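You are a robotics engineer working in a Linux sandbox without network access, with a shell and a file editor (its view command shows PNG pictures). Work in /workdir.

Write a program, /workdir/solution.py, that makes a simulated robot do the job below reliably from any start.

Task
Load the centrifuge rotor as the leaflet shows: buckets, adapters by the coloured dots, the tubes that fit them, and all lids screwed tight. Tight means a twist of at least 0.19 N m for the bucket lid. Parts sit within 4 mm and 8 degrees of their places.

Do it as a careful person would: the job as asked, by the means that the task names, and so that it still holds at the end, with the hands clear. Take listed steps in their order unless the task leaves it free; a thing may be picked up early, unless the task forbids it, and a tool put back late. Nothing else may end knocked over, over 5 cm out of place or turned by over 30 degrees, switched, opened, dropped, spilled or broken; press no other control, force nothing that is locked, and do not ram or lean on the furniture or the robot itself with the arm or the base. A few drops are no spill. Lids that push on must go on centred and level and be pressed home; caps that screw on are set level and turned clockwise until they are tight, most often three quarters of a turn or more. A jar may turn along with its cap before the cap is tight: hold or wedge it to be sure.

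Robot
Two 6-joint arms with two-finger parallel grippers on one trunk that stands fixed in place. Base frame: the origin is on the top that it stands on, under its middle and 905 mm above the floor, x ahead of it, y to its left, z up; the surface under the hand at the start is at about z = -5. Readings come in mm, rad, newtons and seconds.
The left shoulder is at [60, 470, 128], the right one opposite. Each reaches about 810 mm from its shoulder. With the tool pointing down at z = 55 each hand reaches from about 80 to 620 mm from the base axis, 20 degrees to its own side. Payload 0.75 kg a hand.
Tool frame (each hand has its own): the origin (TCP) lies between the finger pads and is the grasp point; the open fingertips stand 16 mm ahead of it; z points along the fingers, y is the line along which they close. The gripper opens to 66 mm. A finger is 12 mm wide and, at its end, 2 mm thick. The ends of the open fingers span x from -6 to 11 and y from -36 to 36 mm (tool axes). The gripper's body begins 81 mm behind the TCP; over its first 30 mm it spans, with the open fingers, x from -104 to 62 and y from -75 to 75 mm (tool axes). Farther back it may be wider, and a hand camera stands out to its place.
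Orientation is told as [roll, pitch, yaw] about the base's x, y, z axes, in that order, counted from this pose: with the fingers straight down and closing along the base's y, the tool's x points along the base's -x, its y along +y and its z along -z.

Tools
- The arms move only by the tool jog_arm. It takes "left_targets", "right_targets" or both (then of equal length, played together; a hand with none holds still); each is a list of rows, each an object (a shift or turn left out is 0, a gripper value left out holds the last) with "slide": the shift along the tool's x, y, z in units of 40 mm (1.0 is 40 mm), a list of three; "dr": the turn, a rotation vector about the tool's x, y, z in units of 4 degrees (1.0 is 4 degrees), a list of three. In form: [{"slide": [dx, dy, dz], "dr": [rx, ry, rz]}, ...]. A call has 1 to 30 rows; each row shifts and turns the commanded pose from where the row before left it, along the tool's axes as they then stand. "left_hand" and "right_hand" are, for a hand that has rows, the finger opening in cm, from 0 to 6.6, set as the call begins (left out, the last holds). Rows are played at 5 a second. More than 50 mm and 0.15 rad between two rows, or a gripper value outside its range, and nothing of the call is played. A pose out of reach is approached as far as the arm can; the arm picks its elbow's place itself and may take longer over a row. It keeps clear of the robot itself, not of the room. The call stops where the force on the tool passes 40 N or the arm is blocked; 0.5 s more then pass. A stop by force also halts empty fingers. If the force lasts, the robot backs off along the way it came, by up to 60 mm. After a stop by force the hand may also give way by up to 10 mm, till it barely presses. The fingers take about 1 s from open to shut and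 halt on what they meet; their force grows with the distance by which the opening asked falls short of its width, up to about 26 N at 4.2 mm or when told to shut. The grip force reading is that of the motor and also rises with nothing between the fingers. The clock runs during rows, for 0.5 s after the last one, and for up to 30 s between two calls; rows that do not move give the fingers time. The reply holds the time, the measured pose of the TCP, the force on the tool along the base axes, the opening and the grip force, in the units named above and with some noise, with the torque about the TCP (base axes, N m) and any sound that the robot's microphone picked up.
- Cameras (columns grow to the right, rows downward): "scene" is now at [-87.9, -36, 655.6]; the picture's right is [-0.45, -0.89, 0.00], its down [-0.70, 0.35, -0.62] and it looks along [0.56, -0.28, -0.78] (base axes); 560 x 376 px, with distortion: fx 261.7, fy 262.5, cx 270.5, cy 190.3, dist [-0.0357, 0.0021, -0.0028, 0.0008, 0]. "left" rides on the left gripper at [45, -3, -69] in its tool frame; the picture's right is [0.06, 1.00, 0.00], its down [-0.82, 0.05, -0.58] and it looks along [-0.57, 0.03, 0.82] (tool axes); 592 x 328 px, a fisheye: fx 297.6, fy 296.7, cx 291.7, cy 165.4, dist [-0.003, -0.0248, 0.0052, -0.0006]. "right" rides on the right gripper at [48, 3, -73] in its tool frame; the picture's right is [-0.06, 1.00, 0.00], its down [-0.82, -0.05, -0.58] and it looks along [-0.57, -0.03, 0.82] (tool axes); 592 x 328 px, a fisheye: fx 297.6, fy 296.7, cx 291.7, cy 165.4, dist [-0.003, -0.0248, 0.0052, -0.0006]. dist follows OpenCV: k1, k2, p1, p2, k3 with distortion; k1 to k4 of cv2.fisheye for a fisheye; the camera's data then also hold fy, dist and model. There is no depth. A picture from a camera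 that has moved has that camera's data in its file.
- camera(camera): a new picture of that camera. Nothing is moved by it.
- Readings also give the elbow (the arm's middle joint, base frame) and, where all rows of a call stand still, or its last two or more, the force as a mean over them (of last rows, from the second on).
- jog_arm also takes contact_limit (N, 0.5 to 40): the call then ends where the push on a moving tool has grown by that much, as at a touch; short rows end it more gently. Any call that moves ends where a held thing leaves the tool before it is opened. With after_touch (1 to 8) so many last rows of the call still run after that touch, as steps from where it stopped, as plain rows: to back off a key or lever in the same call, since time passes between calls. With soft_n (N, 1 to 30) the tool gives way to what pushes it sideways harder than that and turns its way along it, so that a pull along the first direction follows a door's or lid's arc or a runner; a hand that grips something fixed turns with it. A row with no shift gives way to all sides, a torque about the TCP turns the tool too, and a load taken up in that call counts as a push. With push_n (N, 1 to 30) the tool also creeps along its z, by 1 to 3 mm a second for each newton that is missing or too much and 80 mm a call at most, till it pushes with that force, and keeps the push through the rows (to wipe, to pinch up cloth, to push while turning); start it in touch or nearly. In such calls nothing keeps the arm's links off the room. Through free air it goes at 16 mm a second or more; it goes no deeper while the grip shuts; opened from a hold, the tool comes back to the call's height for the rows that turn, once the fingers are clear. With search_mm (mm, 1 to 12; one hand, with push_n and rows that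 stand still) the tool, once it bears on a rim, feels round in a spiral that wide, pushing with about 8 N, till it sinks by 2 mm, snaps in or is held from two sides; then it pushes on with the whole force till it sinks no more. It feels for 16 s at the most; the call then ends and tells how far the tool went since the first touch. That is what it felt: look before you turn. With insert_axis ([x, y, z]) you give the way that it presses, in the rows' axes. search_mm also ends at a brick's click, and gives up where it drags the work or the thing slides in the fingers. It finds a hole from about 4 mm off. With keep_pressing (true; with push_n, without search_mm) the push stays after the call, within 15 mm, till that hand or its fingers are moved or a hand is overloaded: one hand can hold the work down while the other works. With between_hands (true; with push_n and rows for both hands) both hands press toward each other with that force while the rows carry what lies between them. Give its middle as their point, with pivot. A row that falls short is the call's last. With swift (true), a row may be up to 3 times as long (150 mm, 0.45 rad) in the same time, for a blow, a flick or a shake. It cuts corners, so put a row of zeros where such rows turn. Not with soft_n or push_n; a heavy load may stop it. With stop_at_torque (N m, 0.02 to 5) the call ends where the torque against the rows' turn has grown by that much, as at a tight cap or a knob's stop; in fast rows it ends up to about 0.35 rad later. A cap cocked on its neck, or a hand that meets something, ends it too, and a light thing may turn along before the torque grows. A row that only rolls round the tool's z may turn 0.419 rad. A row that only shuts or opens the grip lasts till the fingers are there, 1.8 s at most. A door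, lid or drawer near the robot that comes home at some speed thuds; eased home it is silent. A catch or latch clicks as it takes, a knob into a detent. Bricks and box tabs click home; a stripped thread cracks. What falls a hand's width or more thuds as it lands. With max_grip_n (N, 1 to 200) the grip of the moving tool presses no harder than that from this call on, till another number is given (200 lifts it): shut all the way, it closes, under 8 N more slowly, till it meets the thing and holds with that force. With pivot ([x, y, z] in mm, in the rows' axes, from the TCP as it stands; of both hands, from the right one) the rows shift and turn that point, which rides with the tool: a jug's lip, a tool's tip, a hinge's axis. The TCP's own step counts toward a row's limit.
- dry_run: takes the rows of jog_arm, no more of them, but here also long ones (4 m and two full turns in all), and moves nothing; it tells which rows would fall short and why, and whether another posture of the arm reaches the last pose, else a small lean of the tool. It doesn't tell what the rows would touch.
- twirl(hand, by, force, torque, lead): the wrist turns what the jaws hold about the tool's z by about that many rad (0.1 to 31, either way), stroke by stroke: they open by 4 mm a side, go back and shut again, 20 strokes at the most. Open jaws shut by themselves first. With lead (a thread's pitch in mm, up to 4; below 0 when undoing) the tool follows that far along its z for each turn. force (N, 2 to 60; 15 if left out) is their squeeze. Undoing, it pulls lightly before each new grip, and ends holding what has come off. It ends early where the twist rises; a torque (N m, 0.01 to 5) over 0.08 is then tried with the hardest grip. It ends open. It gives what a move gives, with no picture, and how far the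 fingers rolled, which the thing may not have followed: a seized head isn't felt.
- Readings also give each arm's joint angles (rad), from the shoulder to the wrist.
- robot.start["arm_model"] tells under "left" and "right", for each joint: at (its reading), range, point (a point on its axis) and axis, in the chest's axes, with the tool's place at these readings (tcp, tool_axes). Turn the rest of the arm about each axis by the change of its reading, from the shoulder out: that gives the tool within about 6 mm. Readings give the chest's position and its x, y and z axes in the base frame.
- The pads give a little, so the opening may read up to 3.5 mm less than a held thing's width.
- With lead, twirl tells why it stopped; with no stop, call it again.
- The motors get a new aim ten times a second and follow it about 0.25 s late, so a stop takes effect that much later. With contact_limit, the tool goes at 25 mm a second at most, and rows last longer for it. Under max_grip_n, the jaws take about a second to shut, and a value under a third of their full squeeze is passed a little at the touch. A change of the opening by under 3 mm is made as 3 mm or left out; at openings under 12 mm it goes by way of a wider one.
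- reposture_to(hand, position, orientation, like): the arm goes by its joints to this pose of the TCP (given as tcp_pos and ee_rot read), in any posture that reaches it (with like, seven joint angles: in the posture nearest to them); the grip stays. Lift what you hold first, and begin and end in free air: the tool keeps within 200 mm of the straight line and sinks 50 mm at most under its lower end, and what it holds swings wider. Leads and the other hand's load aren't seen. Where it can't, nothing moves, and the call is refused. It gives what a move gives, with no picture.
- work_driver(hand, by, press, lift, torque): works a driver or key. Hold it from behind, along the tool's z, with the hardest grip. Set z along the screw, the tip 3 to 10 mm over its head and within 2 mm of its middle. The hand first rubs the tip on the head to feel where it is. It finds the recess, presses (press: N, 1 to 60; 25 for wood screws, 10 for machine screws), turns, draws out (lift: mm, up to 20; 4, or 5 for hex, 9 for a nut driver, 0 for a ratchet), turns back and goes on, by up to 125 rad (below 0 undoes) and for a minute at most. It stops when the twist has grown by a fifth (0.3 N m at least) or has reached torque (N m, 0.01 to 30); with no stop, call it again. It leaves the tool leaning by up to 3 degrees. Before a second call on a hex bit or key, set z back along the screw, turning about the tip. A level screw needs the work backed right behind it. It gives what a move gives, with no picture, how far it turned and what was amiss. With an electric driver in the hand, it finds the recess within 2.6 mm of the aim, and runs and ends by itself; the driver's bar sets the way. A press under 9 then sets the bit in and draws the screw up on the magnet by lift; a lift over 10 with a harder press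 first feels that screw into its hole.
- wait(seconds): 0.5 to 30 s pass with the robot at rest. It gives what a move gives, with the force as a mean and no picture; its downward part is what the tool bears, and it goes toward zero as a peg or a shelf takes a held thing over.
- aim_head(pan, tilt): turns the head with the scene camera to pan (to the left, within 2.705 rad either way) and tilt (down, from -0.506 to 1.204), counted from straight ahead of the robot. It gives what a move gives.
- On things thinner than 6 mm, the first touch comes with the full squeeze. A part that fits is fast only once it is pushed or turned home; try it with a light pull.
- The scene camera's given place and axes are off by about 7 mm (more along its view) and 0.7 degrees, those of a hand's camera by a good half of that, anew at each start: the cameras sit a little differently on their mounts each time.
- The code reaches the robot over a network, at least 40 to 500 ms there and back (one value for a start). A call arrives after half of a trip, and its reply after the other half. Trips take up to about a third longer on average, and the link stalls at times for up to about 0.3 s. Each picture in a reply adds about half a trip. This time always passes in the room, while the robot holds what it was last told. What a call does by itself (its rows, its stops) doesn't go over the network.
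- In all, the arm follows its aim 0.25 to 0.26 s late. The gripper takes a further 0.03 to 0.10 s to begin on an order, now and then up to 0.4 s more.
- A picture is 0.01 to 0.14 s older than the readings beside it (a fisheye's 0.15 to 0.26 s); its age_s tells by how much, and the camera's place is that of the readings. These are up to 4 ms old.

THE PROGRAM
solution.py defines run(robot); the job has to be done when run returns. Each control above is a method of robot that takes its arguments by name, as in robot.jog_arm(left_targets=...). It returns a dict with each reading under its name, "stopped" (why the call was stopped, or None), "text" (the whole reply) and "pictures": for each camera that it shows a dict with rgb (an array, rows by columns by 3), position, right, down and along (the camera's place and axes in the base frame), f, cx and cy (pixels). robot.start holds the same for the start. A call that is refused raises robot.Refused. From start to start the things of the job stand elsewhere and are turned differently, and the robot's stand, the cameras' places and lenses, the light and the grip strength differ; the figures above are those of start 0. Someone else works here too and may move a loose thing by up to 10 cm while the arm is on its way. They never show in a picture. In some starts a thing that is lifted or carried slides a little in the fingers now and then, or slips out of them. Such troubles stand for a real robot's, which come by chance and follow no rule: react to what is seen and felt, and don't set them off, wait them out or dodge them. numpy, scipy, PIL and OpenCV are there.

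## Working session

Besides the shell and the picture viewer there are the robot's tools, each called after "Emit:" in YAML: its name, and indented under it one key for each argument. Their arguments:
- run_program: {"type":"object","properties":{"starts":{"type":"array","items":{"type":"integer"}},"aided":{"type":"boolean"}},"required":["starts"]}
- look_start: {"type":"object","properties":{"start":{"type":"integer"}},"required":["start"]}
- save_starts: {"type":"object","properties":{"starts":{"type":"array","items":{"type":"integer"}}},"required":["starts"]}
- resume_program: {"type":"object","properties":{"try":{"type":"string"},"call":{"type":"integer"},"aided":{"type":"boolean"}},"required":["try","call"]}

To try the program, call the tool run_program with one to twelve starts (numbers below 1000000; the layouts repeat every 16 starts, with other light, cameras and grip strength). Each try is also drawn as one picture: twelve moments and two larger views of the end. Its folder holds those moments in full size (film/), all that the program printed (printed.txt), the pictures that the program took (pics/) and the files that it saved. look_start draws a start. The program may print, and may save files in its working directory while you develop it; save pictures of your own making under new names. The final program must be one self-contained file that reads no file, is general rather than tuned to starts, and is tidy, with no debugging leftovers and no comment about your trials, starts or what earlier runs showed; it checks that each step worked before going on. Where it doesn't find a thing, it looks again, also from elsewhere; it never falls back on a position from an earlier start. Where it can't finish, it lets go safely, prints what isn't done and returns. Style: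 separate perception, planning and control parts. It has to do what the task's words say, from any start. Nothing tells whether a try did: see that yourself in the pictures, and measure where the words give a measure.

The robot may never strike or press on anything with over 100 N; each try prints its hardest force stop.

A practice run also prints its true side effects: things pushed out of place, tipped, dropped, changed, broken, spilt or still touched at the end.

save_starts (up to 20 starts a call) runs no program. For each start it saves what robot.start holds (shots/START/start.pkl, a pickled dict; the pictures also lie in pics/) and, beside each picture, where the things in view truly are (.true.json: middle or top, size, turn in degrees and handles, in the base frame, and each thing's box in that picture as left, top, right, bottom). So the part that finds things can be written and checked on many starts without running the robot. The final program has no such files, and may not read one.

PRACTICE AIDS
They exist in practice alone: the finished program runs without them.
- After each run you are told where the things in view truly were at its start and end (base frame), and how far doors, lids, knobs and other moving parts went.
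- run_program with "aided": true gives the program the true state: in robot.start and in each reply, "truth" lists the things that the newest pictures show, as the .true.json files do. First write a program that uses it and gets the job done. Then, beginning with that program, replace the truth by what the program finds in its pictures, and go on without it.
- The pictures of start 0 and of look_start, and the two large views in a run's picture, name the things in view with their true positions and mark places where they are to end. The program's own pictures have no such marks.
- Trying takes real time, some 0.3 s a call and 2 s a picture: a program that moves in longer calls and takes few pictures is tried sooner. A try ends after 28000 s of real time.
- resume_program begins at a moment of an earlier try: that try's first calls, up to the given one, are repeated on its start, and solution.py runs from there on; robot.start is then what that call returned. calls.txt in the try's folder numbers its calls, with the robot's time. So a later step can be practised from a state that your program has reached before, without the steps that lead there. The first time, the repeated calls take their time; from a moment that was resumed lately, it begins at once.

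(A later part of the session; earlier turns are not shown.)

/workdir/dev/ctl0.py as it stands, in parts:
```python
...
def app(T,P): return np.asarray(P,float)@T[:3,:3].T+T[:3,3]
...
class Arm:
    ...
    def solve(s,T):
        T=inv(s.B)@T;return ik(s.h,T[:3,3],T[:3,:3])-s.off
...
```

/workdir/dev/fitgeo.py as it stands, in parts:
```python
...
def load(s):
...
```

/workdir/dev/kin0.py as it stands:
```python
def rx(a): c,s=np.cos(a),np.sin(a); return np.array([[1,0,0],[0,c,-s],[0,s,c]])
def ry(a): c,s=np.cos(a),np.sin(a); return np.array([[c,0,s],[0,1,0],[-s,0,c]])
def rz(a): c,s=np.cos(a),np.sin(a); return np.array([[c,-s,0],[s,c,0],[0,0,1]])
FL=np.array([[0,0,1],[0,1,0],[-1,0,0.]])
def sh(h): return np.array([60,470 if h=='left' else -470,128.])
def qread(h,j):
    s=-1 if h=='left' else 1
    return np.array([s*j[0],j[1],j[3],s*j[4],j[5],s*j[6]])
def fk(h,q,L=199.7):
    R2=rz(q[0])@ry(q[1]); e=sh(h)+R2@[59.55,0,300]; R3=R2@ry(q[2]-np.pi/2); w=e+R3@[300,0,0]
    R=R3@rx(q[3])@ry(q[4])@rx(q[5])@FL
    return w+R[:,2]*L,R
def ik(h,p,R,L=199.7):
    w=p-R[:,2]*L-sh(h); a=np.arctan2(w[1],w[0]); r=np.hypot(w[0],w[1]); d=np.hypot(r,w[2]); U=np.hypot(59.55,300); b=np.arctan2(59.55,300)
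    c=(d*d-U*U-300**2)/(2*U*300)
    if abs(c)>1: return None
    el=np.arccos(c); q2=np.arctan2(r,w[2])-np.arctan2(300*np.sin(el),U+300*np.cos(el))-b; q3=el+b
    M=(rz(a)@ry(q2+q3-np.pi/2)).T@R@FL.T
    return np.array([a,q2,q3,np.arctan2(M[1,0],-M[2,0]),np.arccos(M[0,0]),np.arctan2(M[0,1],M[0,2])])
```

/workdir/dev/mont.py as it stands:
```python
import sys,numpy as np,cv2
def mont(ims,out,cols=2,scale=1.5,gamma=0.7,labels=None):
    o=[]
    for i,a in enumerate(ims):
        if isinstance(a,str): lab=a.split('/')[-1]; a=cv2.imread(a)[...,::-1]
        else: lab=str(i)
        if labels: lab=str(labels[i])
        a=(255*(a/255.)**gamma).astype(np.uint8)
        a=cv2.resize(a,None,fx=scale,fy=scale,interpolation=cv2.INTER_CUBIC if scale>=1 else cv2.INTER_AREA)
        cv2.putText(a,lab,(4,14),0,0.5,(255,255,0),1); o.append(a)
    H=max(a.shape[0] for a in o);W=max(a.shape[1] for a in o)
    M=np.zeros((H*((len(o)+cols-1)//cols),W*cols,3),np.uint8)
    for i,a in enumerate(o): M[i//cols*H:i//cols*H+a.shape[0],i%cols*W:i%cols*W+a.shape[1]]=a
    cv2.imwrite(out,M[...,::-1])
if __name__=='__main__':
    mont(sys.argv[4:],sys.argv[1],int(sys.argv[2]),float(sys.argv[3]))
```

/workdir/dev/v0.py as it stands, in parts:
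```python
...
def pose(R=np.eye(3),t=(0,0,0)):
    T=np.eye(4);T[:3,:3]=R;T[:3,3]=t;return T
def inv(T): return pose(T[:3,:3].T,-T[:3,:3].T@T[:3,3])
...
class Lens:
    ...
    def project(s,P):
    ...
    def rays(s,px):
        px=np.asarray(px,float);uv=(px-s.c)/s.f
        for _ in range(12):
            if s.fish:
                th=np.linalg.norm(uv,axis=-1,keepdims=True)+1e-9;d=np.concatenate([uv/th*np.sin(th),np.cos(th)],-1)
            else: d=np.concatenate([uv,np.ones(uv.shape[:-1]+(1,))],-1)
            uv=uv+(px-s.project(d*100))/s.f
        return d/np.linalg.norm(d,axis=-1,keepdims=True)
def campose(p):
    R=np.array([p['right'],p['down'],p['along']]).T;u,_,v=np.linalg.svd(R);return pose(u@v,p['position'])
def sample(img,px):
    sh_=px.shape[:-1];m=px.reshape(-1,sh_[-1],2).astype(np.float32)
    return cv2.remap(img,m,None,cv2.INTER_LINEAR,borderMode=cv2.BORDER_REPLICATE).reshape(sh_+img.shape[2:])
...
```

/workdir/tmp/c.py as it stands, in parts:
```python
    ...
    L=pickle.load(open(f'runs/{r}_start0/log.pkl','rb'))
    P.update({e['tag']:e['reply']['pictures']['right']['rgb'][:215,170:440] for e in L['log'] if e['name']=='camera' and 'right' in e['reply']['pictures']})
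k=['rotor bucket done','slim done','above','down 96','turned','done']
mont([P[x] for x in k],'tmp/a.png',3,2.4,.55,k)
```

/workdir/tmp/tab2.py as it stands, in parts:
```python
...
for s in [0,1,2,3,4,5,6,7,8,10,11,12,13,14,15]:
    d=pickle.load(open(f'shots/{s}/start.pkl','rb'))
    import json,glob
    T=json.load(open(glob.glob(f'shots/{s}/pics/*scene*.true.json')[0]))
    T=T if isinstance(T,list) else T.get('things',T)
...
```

```bash
cd /workdir && cat runs/006_start0/printed.txt | cut -c1-220; cat runs/007_start0/printed.txt | cut -c1-220
```

```text
at  [-1.1  0.4 -0.9] [-0.1  0.2  0.5] F [1.0, 1.2, 5.3] [-0.32, 0.02, 0.01]
grip 0 55.8 26.0 None
above  [ 0.2  0.3 -0.4] [ 0.4 -0.  -0.3] F [-0.3, -0.3, 4.5] [-0.15, 0.24, 0.0]
    truth [272.0, -301.0, 176.0] -29.0 1 [145.0, 208.0]  ref [ 270.2 -301.7   -1. ]
down 115  [-0.2  0.7 -0.5] [0.3 0.2 0.1] F [-0.8, 0.0, 5.5] [-0.16, 0.25, -0.05]
    truth [271.0, -300.0, 146.0] -28.0 1 [115.0, 177.0]  ref [ 270.2 -301.7   -1. ]
down 96  [-0.7 -0.4  0.2] [ 0.1 -0.3 -0. ] F [0.5, -0.8, 5.5] [-0.1, 0.27, -0.01]
    truth [271.0, -301.0, 128.0] -29.0 0 [96.0, 159.0]  ref [ 270.2 -301.7   -1. ]
down 91  [-0.2  0.5 -1.2] [-0.3  0.3 -0.1] F [-0.4, 0.2, 4.8] [-0.25, 0.15, -0.02]
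    truth [272.0, -301.0, 121.0] -29.0 0 [90.0, 153.0]  ref [ 270.2 -301.7   -1. ]
down 88  [0.7 0.1 0.4] [ 0.1  0.2 -0. ] F [9.5, 9.0, 2.0] [-0.25, 0.16, 0.01]
    truth [272.0, -301.0, 120.0] -29.0 0 [89.0, 151.0]  ref [ 270.2 -301.7   -1. ]
down 85  [ 0.3 -0.4  3.3] [ 0.6 -0.6 -0.1] F [8.8, 6.5, 5.1] [-0.16, 0.33, -0.03]
    truth [272.0, -301.0, 120.0] -29.0 1 [89.0, 151.0]  ref [ 270.2 -301.7   -1. ]
down 82  [3.1 0.7 4.2] [ 0.5 -1.1  0.3] F [0.6, -1.2, 12.9] [-0.17, 0.24, -0.01]
    truth [274.0, -301.0, 118.0] -29.0 4 [84.0, 152.0]  ref [ 270.2 -301.7   -1. ]
0 [ 273.1 -301.8  143.7] -2.576 [0.9, -0.5, 13.4] [0.04, -0.18, 0.07] 55.8 None []
    truth [273.0, -302.0, 116.0] -45.0 6 [82.0, 151.0]  ref [ 270.2 -301.7   -1. ]
1 [ 272.6 -302.3  143.6] -2.293 [-1.9, -4.1, 11.6] [0.1, -0.23, 0.08] 55.8 None []
    truth [273.0, -302.0, 116.0] -61.0 5 [82.0, 151.0]  ref [ 270.2 -301.7   -1. ]
2 [ 271.5 -302.5  142.5] -2.022 [-0.1, -0.6, 12.6] [-0.35, 0.13, 0.09] 55.8 None []
    truth [273.0, -303.0, 116.0] -77.0 1 [84.0, 147.0]  ref [ 270.2 -301.7   -1. ]
3 [ 270.9 -301.9  142.2] -1.739 [-2.4, 0.5, 12.3] [-0.23, 0.0, 0.09] 55.8 None []
    truth [272.0, -303.0, 115.0] -93.0 1 [84.0, 147.0]  ref [ 270.2 -301.7   -1. ]
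4 [ 270.6 -301.5  142. ] -1.456 [-2.2, -1.4, 9.7] [-0.13, 0.13, 0.06] 55.8 None []
    truth [271.0, -302.0, 115.0] -109.0 1 [84.0, 146.0]  ref [ 270.2 -301.7   -1. ]
5 [ 270.6 -301.3  141.8] -1.181 [-1.6, -0.1, 10.7] [-0.32, 0.04, 0.11] 55.8 None []
    truth [271.0, -302.0, 115.0] -125.0 0 [84.0, 146.0]  ref [ 270.2 -301.7   -1. ]
6 [ 270.8 -301.2  141.6] -0.899 [-3.4, -3.4, 8.1] [-0.05, -0.09, -0.01] 55.8 None []
    truth [271.0, -302.0, 115.0] -141.0 0 [83.0, 146.0]  ref [ 270.2 -301.7   -1. ]
7 [ 271.1 -301.2  141.4] -0.62 [-5.4, -3.9, 7.6] [-0.06, -0.21, 0.02] 55.8 None []
    truth [271.0, -302.0, 114.0] -157.0 0 [83.0, 146.0]  ref [ 270.2 -301.7   -1. ]
8 [ 271.4 -301.3  141.3] -0.344 [-1.5, 0.7, 10.3] [-0.38, 0.07, 0.06] 55.8 None []
    truth [271.0, -302.0, 114.0] -173.0 0 [83.0, 146.0]  ref [ 270.2 -301.7   -1. ]
9 [ 271.7 -301.6  141.2] -0.062 [-2.6, -3.4, 8.6] [0.03, -0.17, 0.05] 55.8 None []
    truth [271.0, -302.0, 114.0] 171.0 0 [83.0, 145.0]  ref [ 270.2 -301.7   -1. ]
10 [ 271.8 -301.7  140.8] 0.219 [0.4, 0.1, 15.7] [-0.44, 0.24, 0.07] 55.8 None []
    truth [271.0, -302.0, 114.0] 155.0 0 [83.0, 145.0]  ref [ 270.2 -301.7   -1. ]
11 [ 271.8 -302.   140.5] 0.495 [0.7, 0.3, 14.6] [-0.39, 0.2, 0.08] 55.8 None []
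    truth [270.0, -302.0, 114.0] 139.0 0 [83.0, 145.0]  ref [ 270.2 -301.7   -1. ]
12 [ 271.7 -302.3  140.3] 0.773 [0.9, 0.4, 14.5] [-0.44, 0.24, 0.09] 55.8 None []
    truth [270.0, -302.0, 114.0] 123.0 0 [83.0, 145.0]  ref [ 270.2 -301.7   -1. ]
13 [ 271.6 -302.5  139.9] 1.058 [2.0, 0.3, 16.2] [-0.16, 0.25, 0.01] 55.8 None []
    truth [270.0, -302.0, 114.0] 106.0 0 [83.0, 145.0]  ref [ 270.2 -301.7   -1. ]
14 [ 271.4 -302.7  139.9] 1.336 [-0.7, -3.4, 11.2] [-0.09, 0.05, 0.03] 55.8 None []
    truth [270.0, -302.0, 113.0] 90.0 0 [82.0, 144.0]  ref [ 270.2 -301.7   -1. ]
15 [ 271.3 -302.7  139.7] 1.615 [-2.4, -3.2, 12.2] [-0.13, 0.08, 0.06] 55.8 None []
    truth [271.0, -302.0, 113.0] 74.0 0 [82.0, 144.0]  ref [ 270.2 -301.7   -1. ]
16 [ 271.1 -302.7  139.6] 1.892 [-2.6, -2.7, 11.6] [-0.07, 0.07, 0.09] 55.8 None []
    truth [271.0, -301.0, 113.0] 59.0 0 [82.0, 144.0]  ref [ 270.2 -301.7   -1. ]
17 [ 270.9 -302.9  139.3] 2.172 [-2.6, -2.7, 13.4] [-0.1, 0.1, 0.06] 55.8 None []
    truth [271.0, -301.0, 113.0] 42.0 0 [82.0, 144.0]  ref [ 270.2 -301.7   -1. ]
18 [ 270.6 -302.7  139.2] 2.455 [-3.7, -2.4, 12.7] [0.03, -0.03, 0.07] 55.8 None []
    truth [271.0, -301.0, 113.0] 26.0 0 [82.0, 144.0]  ref [ 270.2 -301.7   -1. ]
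19 [ 270.5 -302.6  139.2] 2.733 [-2.0, -2.5, 12.1] [-0.02, 0.11, 0.03] 55.8 None []
    truth [271.0, -301.0, 113.0] 10.0 0 [82.0, 144.0]  ref [ 270.2 -301.7   -1. ]
    truth [271.0, -301.0, 50.0] 50.0 0 [11.0, 89.0]  ref [ 270.2 -301.7   -1. ]
grip 66 65.5 0.1 None
    truth [271.0, -302.0, 113.0] 10.0 0 [82.0, 144.0]  ref [ 270.2 -301.7   -1. ]
up  [1.7 2.1 4.8] [ 1.1 -1.1  0. ] F [1.5, 1.4, -7.7] [0.12, -0.17, -0.06]
    truth [271.0, -302.0, 113.0] 10.0 0 [82.0, 144.0]  ref [ 270.2 -301.7   -1. ]
    truth [271.0, -302.0, 50.0] 50.0 0 [11.0, 89.0]  ref [ 270.2 -301.7   -1. ]
at  [-0.1  0.3 -0.4] [-0.3 -0.2  0.7] F [-1.2, -0.9, 4.1] [0.02, 0.14, 0.0]
grip 0 55.0 25.8 None
0 [ 270.5 -301.6  141.3] -156.2 [-0.9, 1.4, 5.2] [-0.36, 0.18, 0.09] 55.0 None [] [271.0, -302.0, 113.0] 3.0 0 49.0 50.0
1 [ 270.5 -301.6  141.2] -148.0 [-2.0, -2.8, 4.6] [0.11, -0.04, 0.02] 55.0 None [] [271.0, -302.0, 113.0] -5.0 0 49.0 50.0
2 [ 270.4 -301.4  141.2] -139.6 [-1.7, -2.5, 3.8] [0.19, 0.11, 0.03] 55.0 None [] [271.0, -301.0, 113.0] -14.0 0 49.0 50.0
3 [ 270.4 -301.4  141.1] -131.6 [-1.4, -2.0, 4.1] [0.14, 0.14, -0.01] 55.0 None [] [271.0, -302.0, 113.0] -22.0 0 49.0 50.0
4 [ 270.5 -301.6  141. ] -123.8 [1.3, 0.3, 8.2] [-0.19, 0.42, 0.03] 55.0 None [] [271.0, -302.0, 112.0] -29.0 0 49.0 50.0
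5 [ 270.5 -301.6  140.9] -115.8 [-2.7, -3.8, 1.2] [0.22, -0.16, 0.07] 55.0 None [] [271.0, -302.0, 112.0] -37.0 0 49.0 50.0
6 [ 270.4 -301.6  140.9] -107.8 [-2.4, -4.0, 4.3] [0.1, 0.01, 0.03] 55.0 None [] [271.0, -302.0, 112.0] -45.0 0 49.0 50.0
7 [ 270.4 -301.6  140.8] -99.6 [1.9, 0.7, 8.1] [-0.19, 0.52, 0.03] 55.0 None [] [271.0, -302.0, 112.0] -54.0 0 49.0 50.0
8 [ 270.4 -301.6  140.8] -91.9 [-0.5, 0.7, 7.4] [-0.26, 0.46, 0.01] 55.0 None [] [270.0, -302.0, 112.0] -61.0 0 49.0 50.0
9 [ 270.4 -301.6  140.8] -84.2 [-4.5, -2.2, 3.1] [0.09, -0.04, 0.09] 55.0 None [] [270.0, -302.0, 112.0] -69.0 0 49.0 50.0
10 [ 270.3 -301.6  140.7] -75.9 [-5.4, -3.2, 3.2] [0.11, -0.08, 0.09] 55.0 None [] [270.0, -302.0, 112.0] -77.0 0 49.0 50.0
11 [ 270.3 -301.6  140.7] -68.1 [-2.8, -2.2, 4.2] [0.07, 0.06, 0.04] 55.0 None [] [270.0, -302.0, 112.0] -85.0 0 49.0 50.0
12 [ 270.3 -301.7  140.5] -59.9 [1.9, 1.2, 7.6] [-0.27, 0.45, 0.05] 55.0 None [] [270.0, -302.0, 112.0] -93.0 0 49.0 50.0
13 [ 270.2 -301.7  140.5] -51.7 [-3.0, -2.0, 4.2] [0.11, -0.05, 0.08] 55.0 None [] [270.0, -302.0, 112.0] -102.0 0 49.0 50.0
14 [ 270.2 -301.6  140.5] -44.2 [0.2, -0.3, 3.6] [-0.09, 0.2, 0.07] 55.0 None [] [270.0, -302.0, 112.0] -109.0 0 49.0 50.0
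15 [ 270.1 -301.7  140.5] -35.9 [-2.1, -3.5, -0.1] [0.17, -0.15, 0.07] 55.0 None [] [270.0, -302.0, 112.0] -117.0 0 49.0 50.0
16 [ 269.9 -301.9  140.4] -27.7 [1.5, 0.3, 4.0] [-0.2, 0.25, 0.05] 55.0 None [] [270.0, -302.0, 112.0] -126.0 0 49.0 50.0
17 [ 270.  -301.9  140.3] -19.8 [2.6, 0.2, 4.9] [-0.11, 0.33, -0.01] 55.0 None [] [270.0, -302.0, 112.0] -134.0 0 49.0 50.0
18 [ 270.  -301.9  140.3] -11.8 [0.5, 0.0, 3.9] [-0.17, 0.33, 0.03] 55.0 None [] [270.0, -302.0, 112.0] -142.0 0 49.0 50.0
19 [ 270.  -301.8  140.2] -3.9 [0.4, 1.5, 2.3] [-0.16, 0.24, 0.06] 55.0 None [] [270.0, -302.0, 112.0] -149.0 0 49.0 50.0
20 [ 270.  -301.8  140.2] 4.0 [-0.7, 0.1, 2.0] [-0.21, 0.24, 0.04] 55.0 None [] [270.0, -302.0, 112.0] -157.0 1 49.0 50.0
21 [ 270.1 -301.7  140.1] 12.0 [-0.8, -0.1, 3.6] [-0.15, 0.3, 0.02] 55.0 None [] [270.0, -302.0, 112.0] -165.0 1 49.0 50.0
22 [ 270.1 -301.7  140.1] 20.2 [-0.7, 0.6, 3.1] [-0.16, 0.34, 0.0] 55.0 None [] [270.0, -302.0, 112.0] -174.0 1 49.0 50.0
23 [ 270.1 -301.7  140. ] 28.0 [-4.8, -3.0, 0.6] [0.2, -0.15, 0.08] 55.0 None [] [270.0, -302.0, 111.0] 179.0 1 49.0 50.0
24 [ 270.2 -301.8  139.9] 35.9 [1.1, -0.5, 4.0] [-0.15, 0.25, 0.04] 55.0 None [] [270.0, -302.0, 111.0] 171.0 1 49.0 50.0
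25 [ 270.2 -301.7  139.9] 44.3 [2.2, 0.3, 3.0] [-0.11, 0.31, 0.04] 55.0 None [] [270.0, -302.0, 111.0] 162.0 1 48.0 50.0
26 [ 270.5 -301.6  139.9] 51.9 [-0.1, -0.6, 2.4] [-0.2, 0.26, 0.02] 55.0 None [] [270.0, -302.0, 111.0] 155.0 1 48.0 50.0
27 [ 270.6 -301.6  139.9] 60.4 [-3.1, -3.6, -0.4] [0.19, -0.22, 0.09] 55.0 None [] [271.0, -302.0, 111.0] 146.0 1 48.0 50.0
28 [ 270.7 -301.6  139.7] 67.9 [-2.0, -1.9, -0.3] [0.31, -0.36, 0.08] 55.0 None [] [271.0, -302.0, 111.0] 139.0 1 48.0 50.0
29 [ 270.6 -301.6  139.7] 75.8 [1.2, -0.5, 3.0] [-0.12, 0.23, 0.06] 55.0 None [] [271.0, -302.0, 111.0] 131.0 1 48.0 50.0
30 [ 270.6 -301.6  139.7] 83.7 [0.9, 0.0, 0.5] [-0.05, 0.18, 0.17] 55.0 None [] [271.0, -301.0, 111.0] 123.0 1 48.0 50.0
31 [ 270.7 -301.5  139.7] 91.0 [1.7, -1.1, 0.0] [-0.01, 0.16, 0.29] 55.0 None [] [271.0, -301.0, 111.0] 116.0 1 48.0 50.0
32 [ 270.6 -301.5  139.7] 98.6 [-0.2, -1.3, -0.2] [-0.04, 0.09, 0.39] 55.0 None [] [271.0, -301.0, 111.0] 108.0 1 48.0 50.0
33 [ 270.5 -301.3  139.7] 104.8 [-0.2, -2.2, 0.0] [0.01, 0.16, 0.89] 55.0 None [] [271.0, -301.0, 111.0] 103.0 1 48.0 50.0
34 [ 269.3 -299.1  139.5] 114.3 [-1.3, 2.1, 3.6] [0.02, 0.16, 0.49] 55.4 None [] [270.0, -303.0, 111.0] 103.0 1 48.0 50.0
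35 [ 269.7 -297.8  140.2] 121.4 [1.4, 4.2, 5.8] [0.01, 0.15, 0.65] 54.6 None [] [271.0, -305.0, 111.0] 103.0 2 48.0 50.0
36 [ 271.  -297.3  141.1] 130.9 [2.6, 6.6, 7.0] [0.08, -0.17, 0.34] 52.3 None [] [271.0, -308.0, 112.0] 104.0 5 49.0 51.0
37 [ 272.  -296.9  141.8] 138.5 [4.1, 6.1, 7.7] [0.09, -0.14, 0.42] 50.3 None [] [270.0, -310.0, 112.0] 103.0 7 48.0 52.0
grip 66 65.9 0.0 None
    truth [271.0, -302.0, 111.0] 104.0 0 [80.0, 142.0]  ref [ 270.6 -301.7   -1. ]
up  [-0.8 -1.1  4.3] [ 0.1  0.  -0.1] F [1.1, 2.3, -7.9] [0.16, -0.19, 0.03]
    truth [271.0, -302.0, 111.0] 104.0 0 [80.0, 142.0]  ref [ 270.6 -301.7   -1. ]
    truth [271.0, -302.0, 50.0] 50.0 0 [11.0, 89.0]  ref [ 270.6 -301.7   -1. ]
```

```bash
cd /workdir && cat > tmp/leaf.py <<'E'
import pickle,numpy as np,sys,json,glob
sys.path.insert(0,'dev')
from v0 import *
def ray(s,px):
    d=pickle.load(open(f'shots/{s}/start.pkl','rb'));p=d['pictures']['scene']
    T=json.load(open(glob.glob(f'shots/{s}/pics/*scene*.true.json')[0]));T=T if isinstance(T,list) else T.get('things',T)
    B=T[0];yaw=np.radians(B['yaw']);ro=np.array(B['centre'])+rz(yaw)@[0,-170,-39];C=inv(pose(rz(yaw),ro))@campose(p)
    return C[:3,3],C[:3,:3]@Lens(p).rays(np.array(px)/1.5)
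def tri(rs):
    A=sum(np.eye(3)-np.outer(d,d) for o,d in rs);return np.linalg.solve(A,sum((np.eye(3)-np.outer(d,d))@o for o,d in rs))
def fl(r,z=0): return r[0]+r[1]*(z-r[0][2])/r[1][2]
print('top right',tri([ray(6,(103,233)),ray(2,(140,281))]),'bottom right',fl(ray(6,(121,384))),fl(ray(2,(187,456))),'bottom left',fl(ray(5,(875-840,356))))
print('rack',fl(ray(6,(543,433))),fl(ray(6,(579,436))),fl(ray(6,(533,314)),40))
ims=[]
for s in (0,5,6,7,10,13):
    a=pickle.load(open(f'shots/{s}/start.pkl','rb'))['pictures']['scene']['rgb'][90:340,80:450]
    f=cv2.GaussianBlur(a.astype(np.float32),(0,0),.8);g=f.mean(2);w=np.median(f[g>np.percentile(g,50)],0);l=np.log((f+8)/(w+8));print(s,w)
    ims+=[a,np.repeat(np.clip(128+500*(l[...,2]-l[...,0]),0,255).astype(np.uint8)[...,None],3,2)]
mont(ims,'tmp/a.png',4,1.35,1)
E
python3 tmp/leaf.py
```

```text
top right [ -5.218 408.354 322.42 ] bottom right [-131.572  492.328    0.   ] [-26.401 495.746  -0.   ] bottom left [-21.472 836.696   0.   ]
rack [-117.951 -309.802    0.   ] [-116.052 -372.605   -0.   ] [ 113.128 -301.952   40.   ]
0 [136.38  143.7   148.492]
5 [128.278 138.796 159.008]
6 [107.383 112.052 118.872]
7 [109.442 126.687 144.055]
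10 [ 98.044 105.144 114.785]
13 [106.055 119.303 133.719]
```

View /workdir/tmp/a.png

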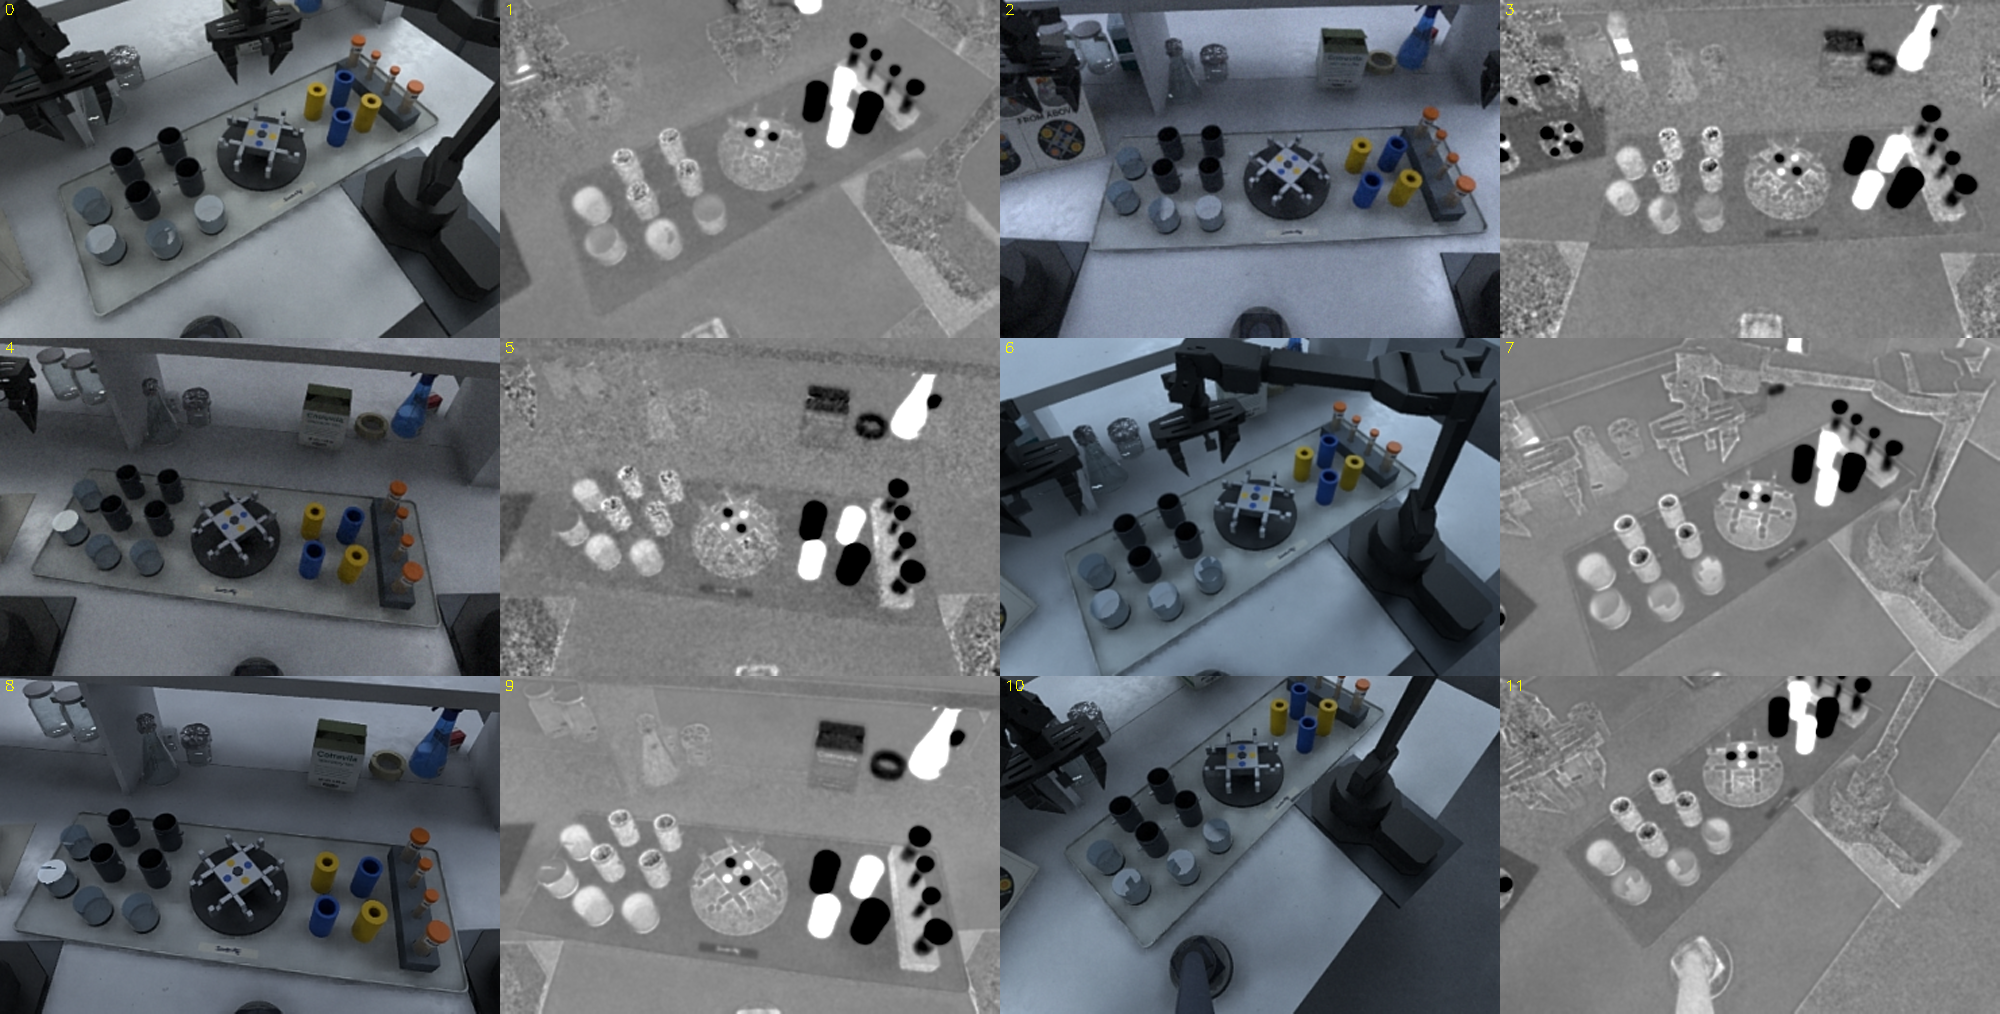

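```bash
cd /workdir && cat > tmp/leaf2.py <<'E'
exec(open('tmp/leaf.py').read().split("print('top right'")[0])
for s,a,b,c in((6,(0,381),(121,384),(103,233)),(2,(0,1095-564),(187,456),(140,281))):
    A,B=fl(ray(s,a)),fl(ray(s,b));n=(B-A)/np.linalg.norm(B-A);o,d=ray(s,c);print(s,A,B,o+d*((B-o)@n)/(d@n))
ims=[]
for s in (0,6,8):
    L=pickle.load(open(f'runs/004_start{s}/log.pkl','rb'));ims.append([e['reply']['pictures']['scene']['rgb'] for e in L['log'] if e['args'].get('camera')=='scene'][2])
for s in (3,13,11,10,12,1): ims.append(pickle.load(open(f'shots/{s}/start.pkl','rb'))['pictures']['scene']['rgb'])
mont(ims,'tmp/a.png',3,1.1,.7,labels=[0,6,8,3,13,11,10,12,1])
E
python3 tmp/leaf2.py
```

```text
6 [-163.994  745.072    0.   ] [-131.572  492.328    0.   ] [ 58.304 516.686 218.159]
2 [-35.523 769.949   0.   ] [-26.401 495.746  -0.   ] [267.442 505.521 141.605]
```

View /workdir/tmp/a.png

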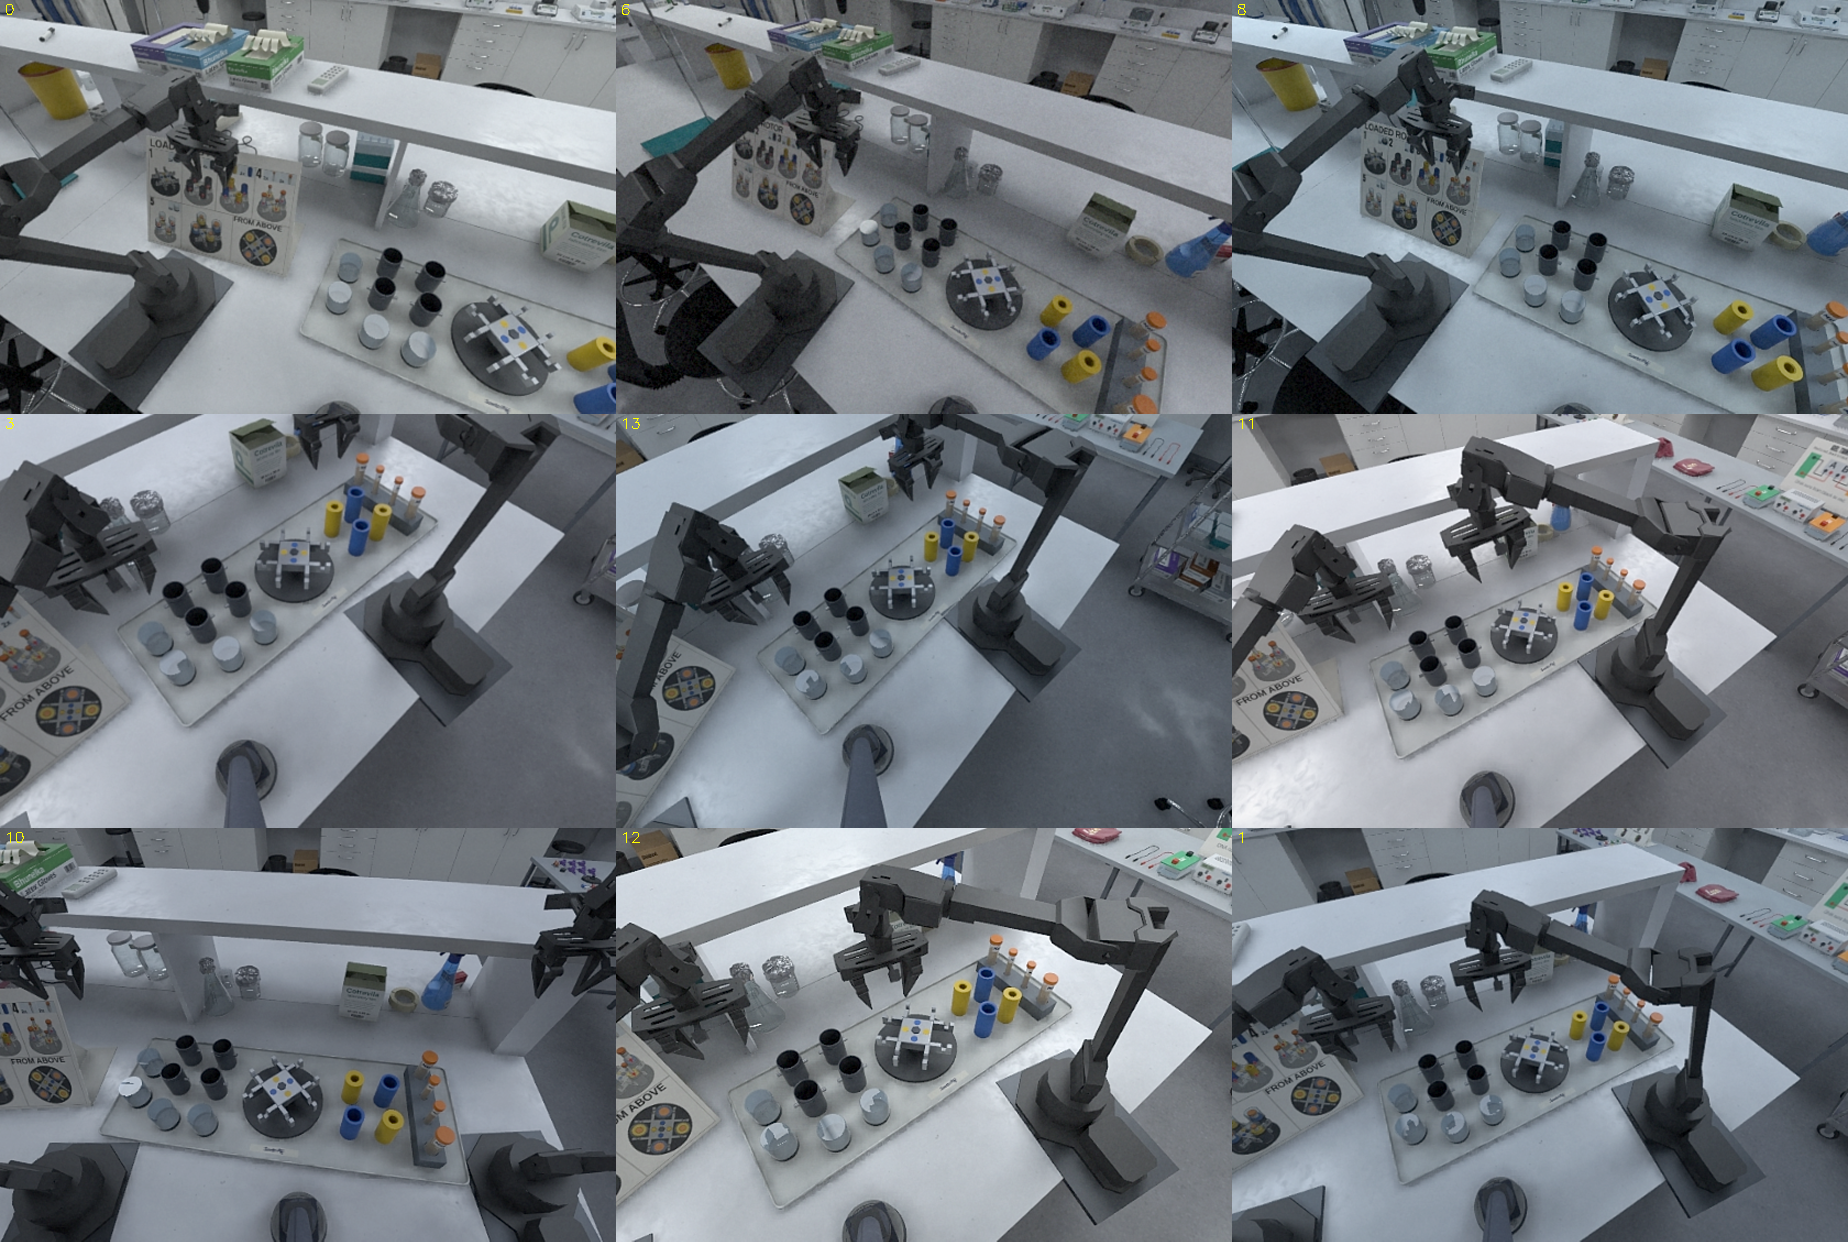

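```bash
cd /workdir && cat > tmp/c.py <<'E'
import pickle,numpy as np,sys
sys.path.insert(0,'dev')
from mont import mont
L=pickle.load(open('runs/005_start0/log.pkl','rb'))
P={e['tag']:e['reply']['pictures']['right']['rgb'] for e in L['log'] if e['args'].get('camera')=='right'}
print(list(P))
k=['slim over','slim shut','slim above','rotor bucket over','rotor bucket above','adapter above']
mont([P[t][:270,130:460] for t in k],'tmp/a.png',3,2,.6,labels=k)
E
python3 tmp/c.py
```

```text
['rotor bucket over', 'rotor bucket at', 'rotor bucket shut', 'rotor bucket above', 'rotor bucket seat', 'rotor bucket done', 'adapter over', 'adapter at', 'adapter shut', 'adapter above', 'adapter seat', 'adapter done', 'slim over', 'slim at', 'slim shut', 'slim above', 'slim seat', 'slim done', 'lid over', 'lid at', 'lid shut', 'lid above', 'lid seat', 'lid done']
```

View /workdir/tmp/a.png

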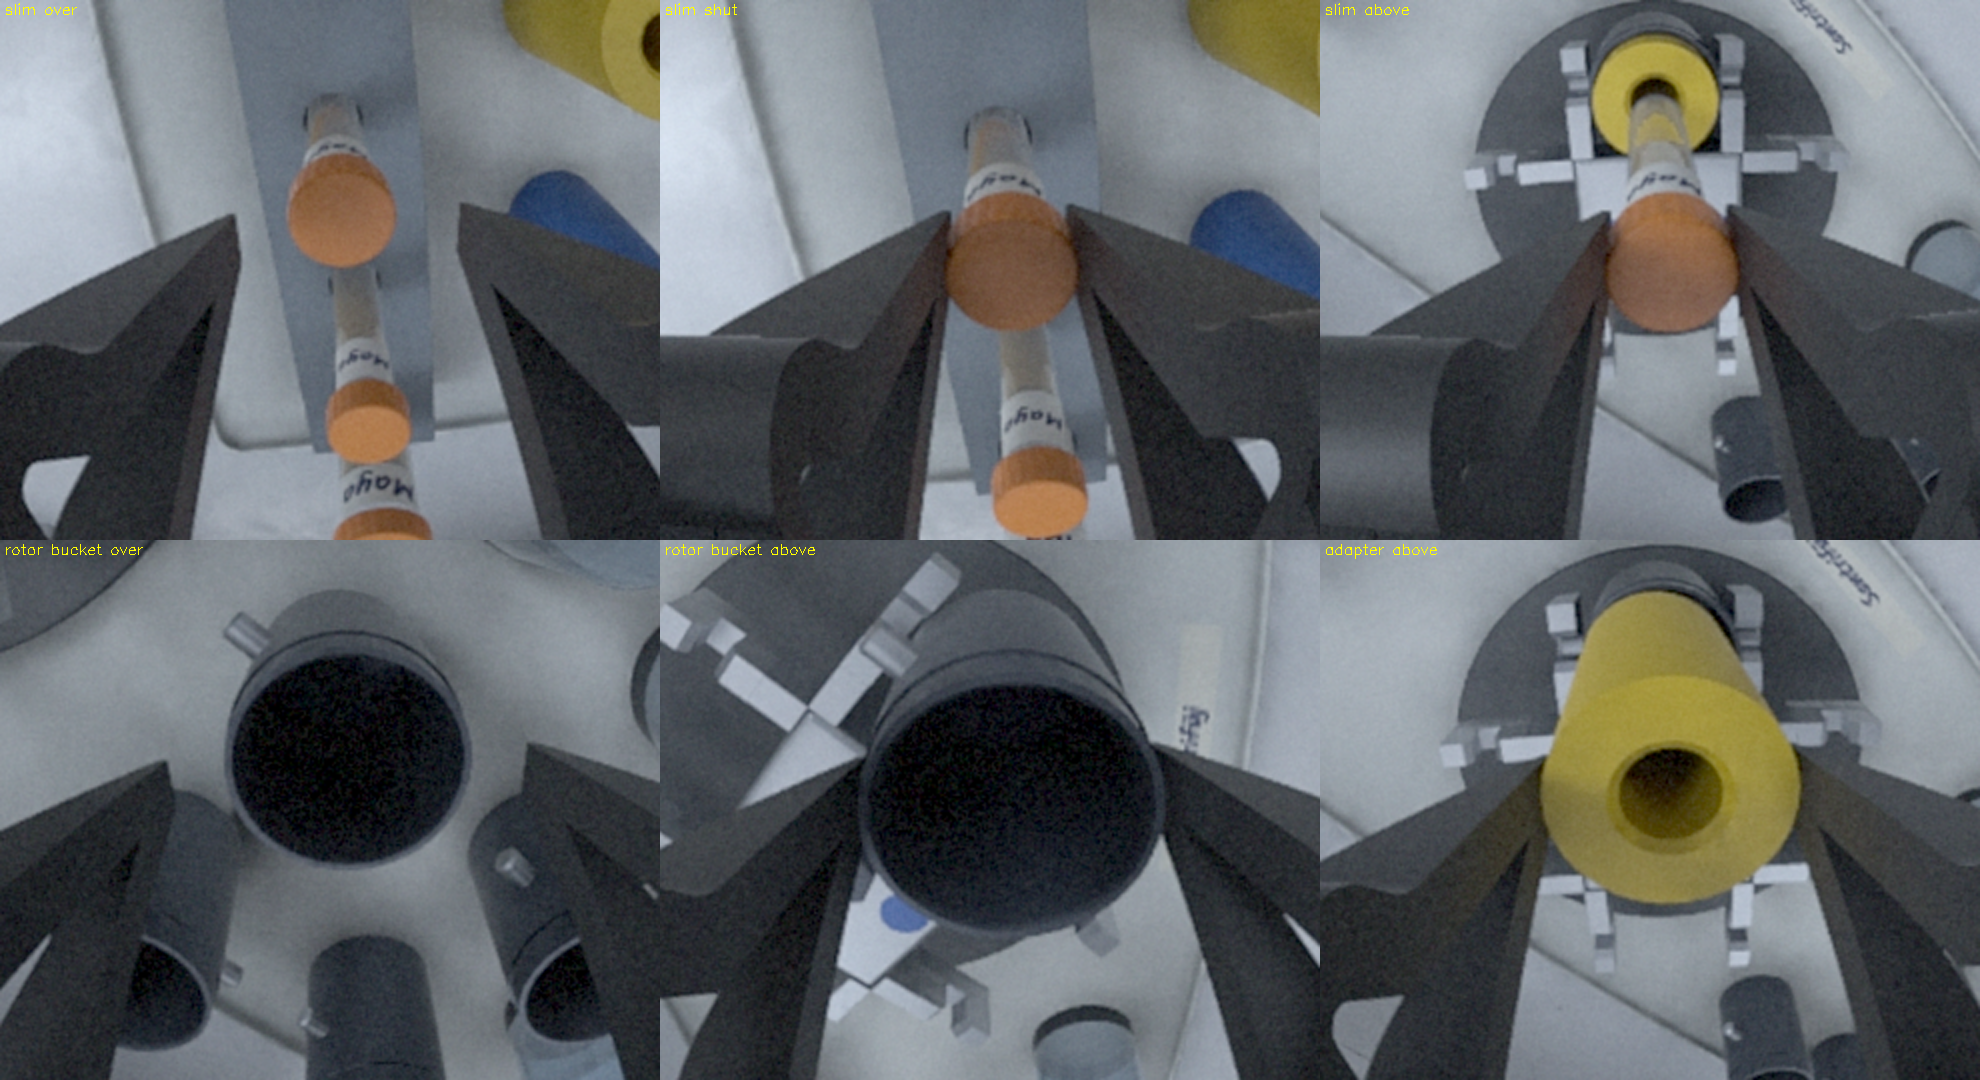

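```bash
cd /workdir && cat > dev/profile.py <<'E'
from v1 import *
data,G=pickle.load(open('/workdir/tmp/geo.pkl','rb'))
rs=np.arange(0,34,.125);zs=np.arange(122,-4,-.25);R,Z=np.meshgrid(rs,zs);ims=[];lab=[]
for kind in('slim','wide','bucket','lid','blue'):
  for mode in('side','near','far'):
    acc=0;n=0
    for bodies,views in data:
      for V in views:
        if len(V['res'])<150 or np.median(abs(V['res']))>.33: continue
        im=cv2.GaussianBlur(V['rgb'].astype(np.float32),(0,0),.6)
        for b in bodies:
            if b['kind']!=kind: continue
            eye=app(inv(b['T']),V['T'][:3,3]);d=np.hypot(*eye[:2])
            if np.linalg.norm(eye-[0,0,70])>(300 if kind!='lid' else 270) or d<40: continue
            a0=np.arctan2(eye[1],eye[0]);h=np.arccos(R/d)
            for a in {'side':[h,-h],'near':[0,.8,-.8],'far':[2,-2,2.8]}[mode]:
                C=inv(V['T'])@b['T'];P=np.stack([R*np.cos(a0+a),R*np.sin(a0+a),Z],-1)
                px=V['lens'].project(app(C,P[::60,::60]))
                if px.min()<0 or px[...,0].max()>590 or px[...,1].max()>326 or sample(V['mask'],px).max()>0: continue
                px=V['lens'].project(app(C,P));s=sample(im,px);g=np.linalg.norm(np.gradient(s,axis=1),axis=2)
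                acc=acc+np.minimum(g,1.5);n+=1
    a=np.repeat((acc/acc.max()*255).astype(np.uint8)[...,None],3,2)
    for x in range(0,34,5): a[::4,x*8]=(200,0,0);cv2.putText(a,str(x),(x*8,500),0,.35,(255,255,0))
    for z in range(0,121,10): a[(122-z)*4,::4]=(200,0,0);cv2.putText(a,str(z),(0,(122-z)*4),0,.35,(255,255,0))
    ims.append(a);lab.append('%s %s %d'%(kind,mode,n))
k=[0,1,3,6,7,8,9,10,11,12]
mont([ims[i] for i in k],'/workdir/tmp/a.png',5,1.4,1,[lab[i] for i in k])
E
mv dev/profile.py dev/prof1.py; cd dev; time python3 prof1.py
```

```text
real	0m26.628s
user	0m24.536s
sys	0m2.955s
```

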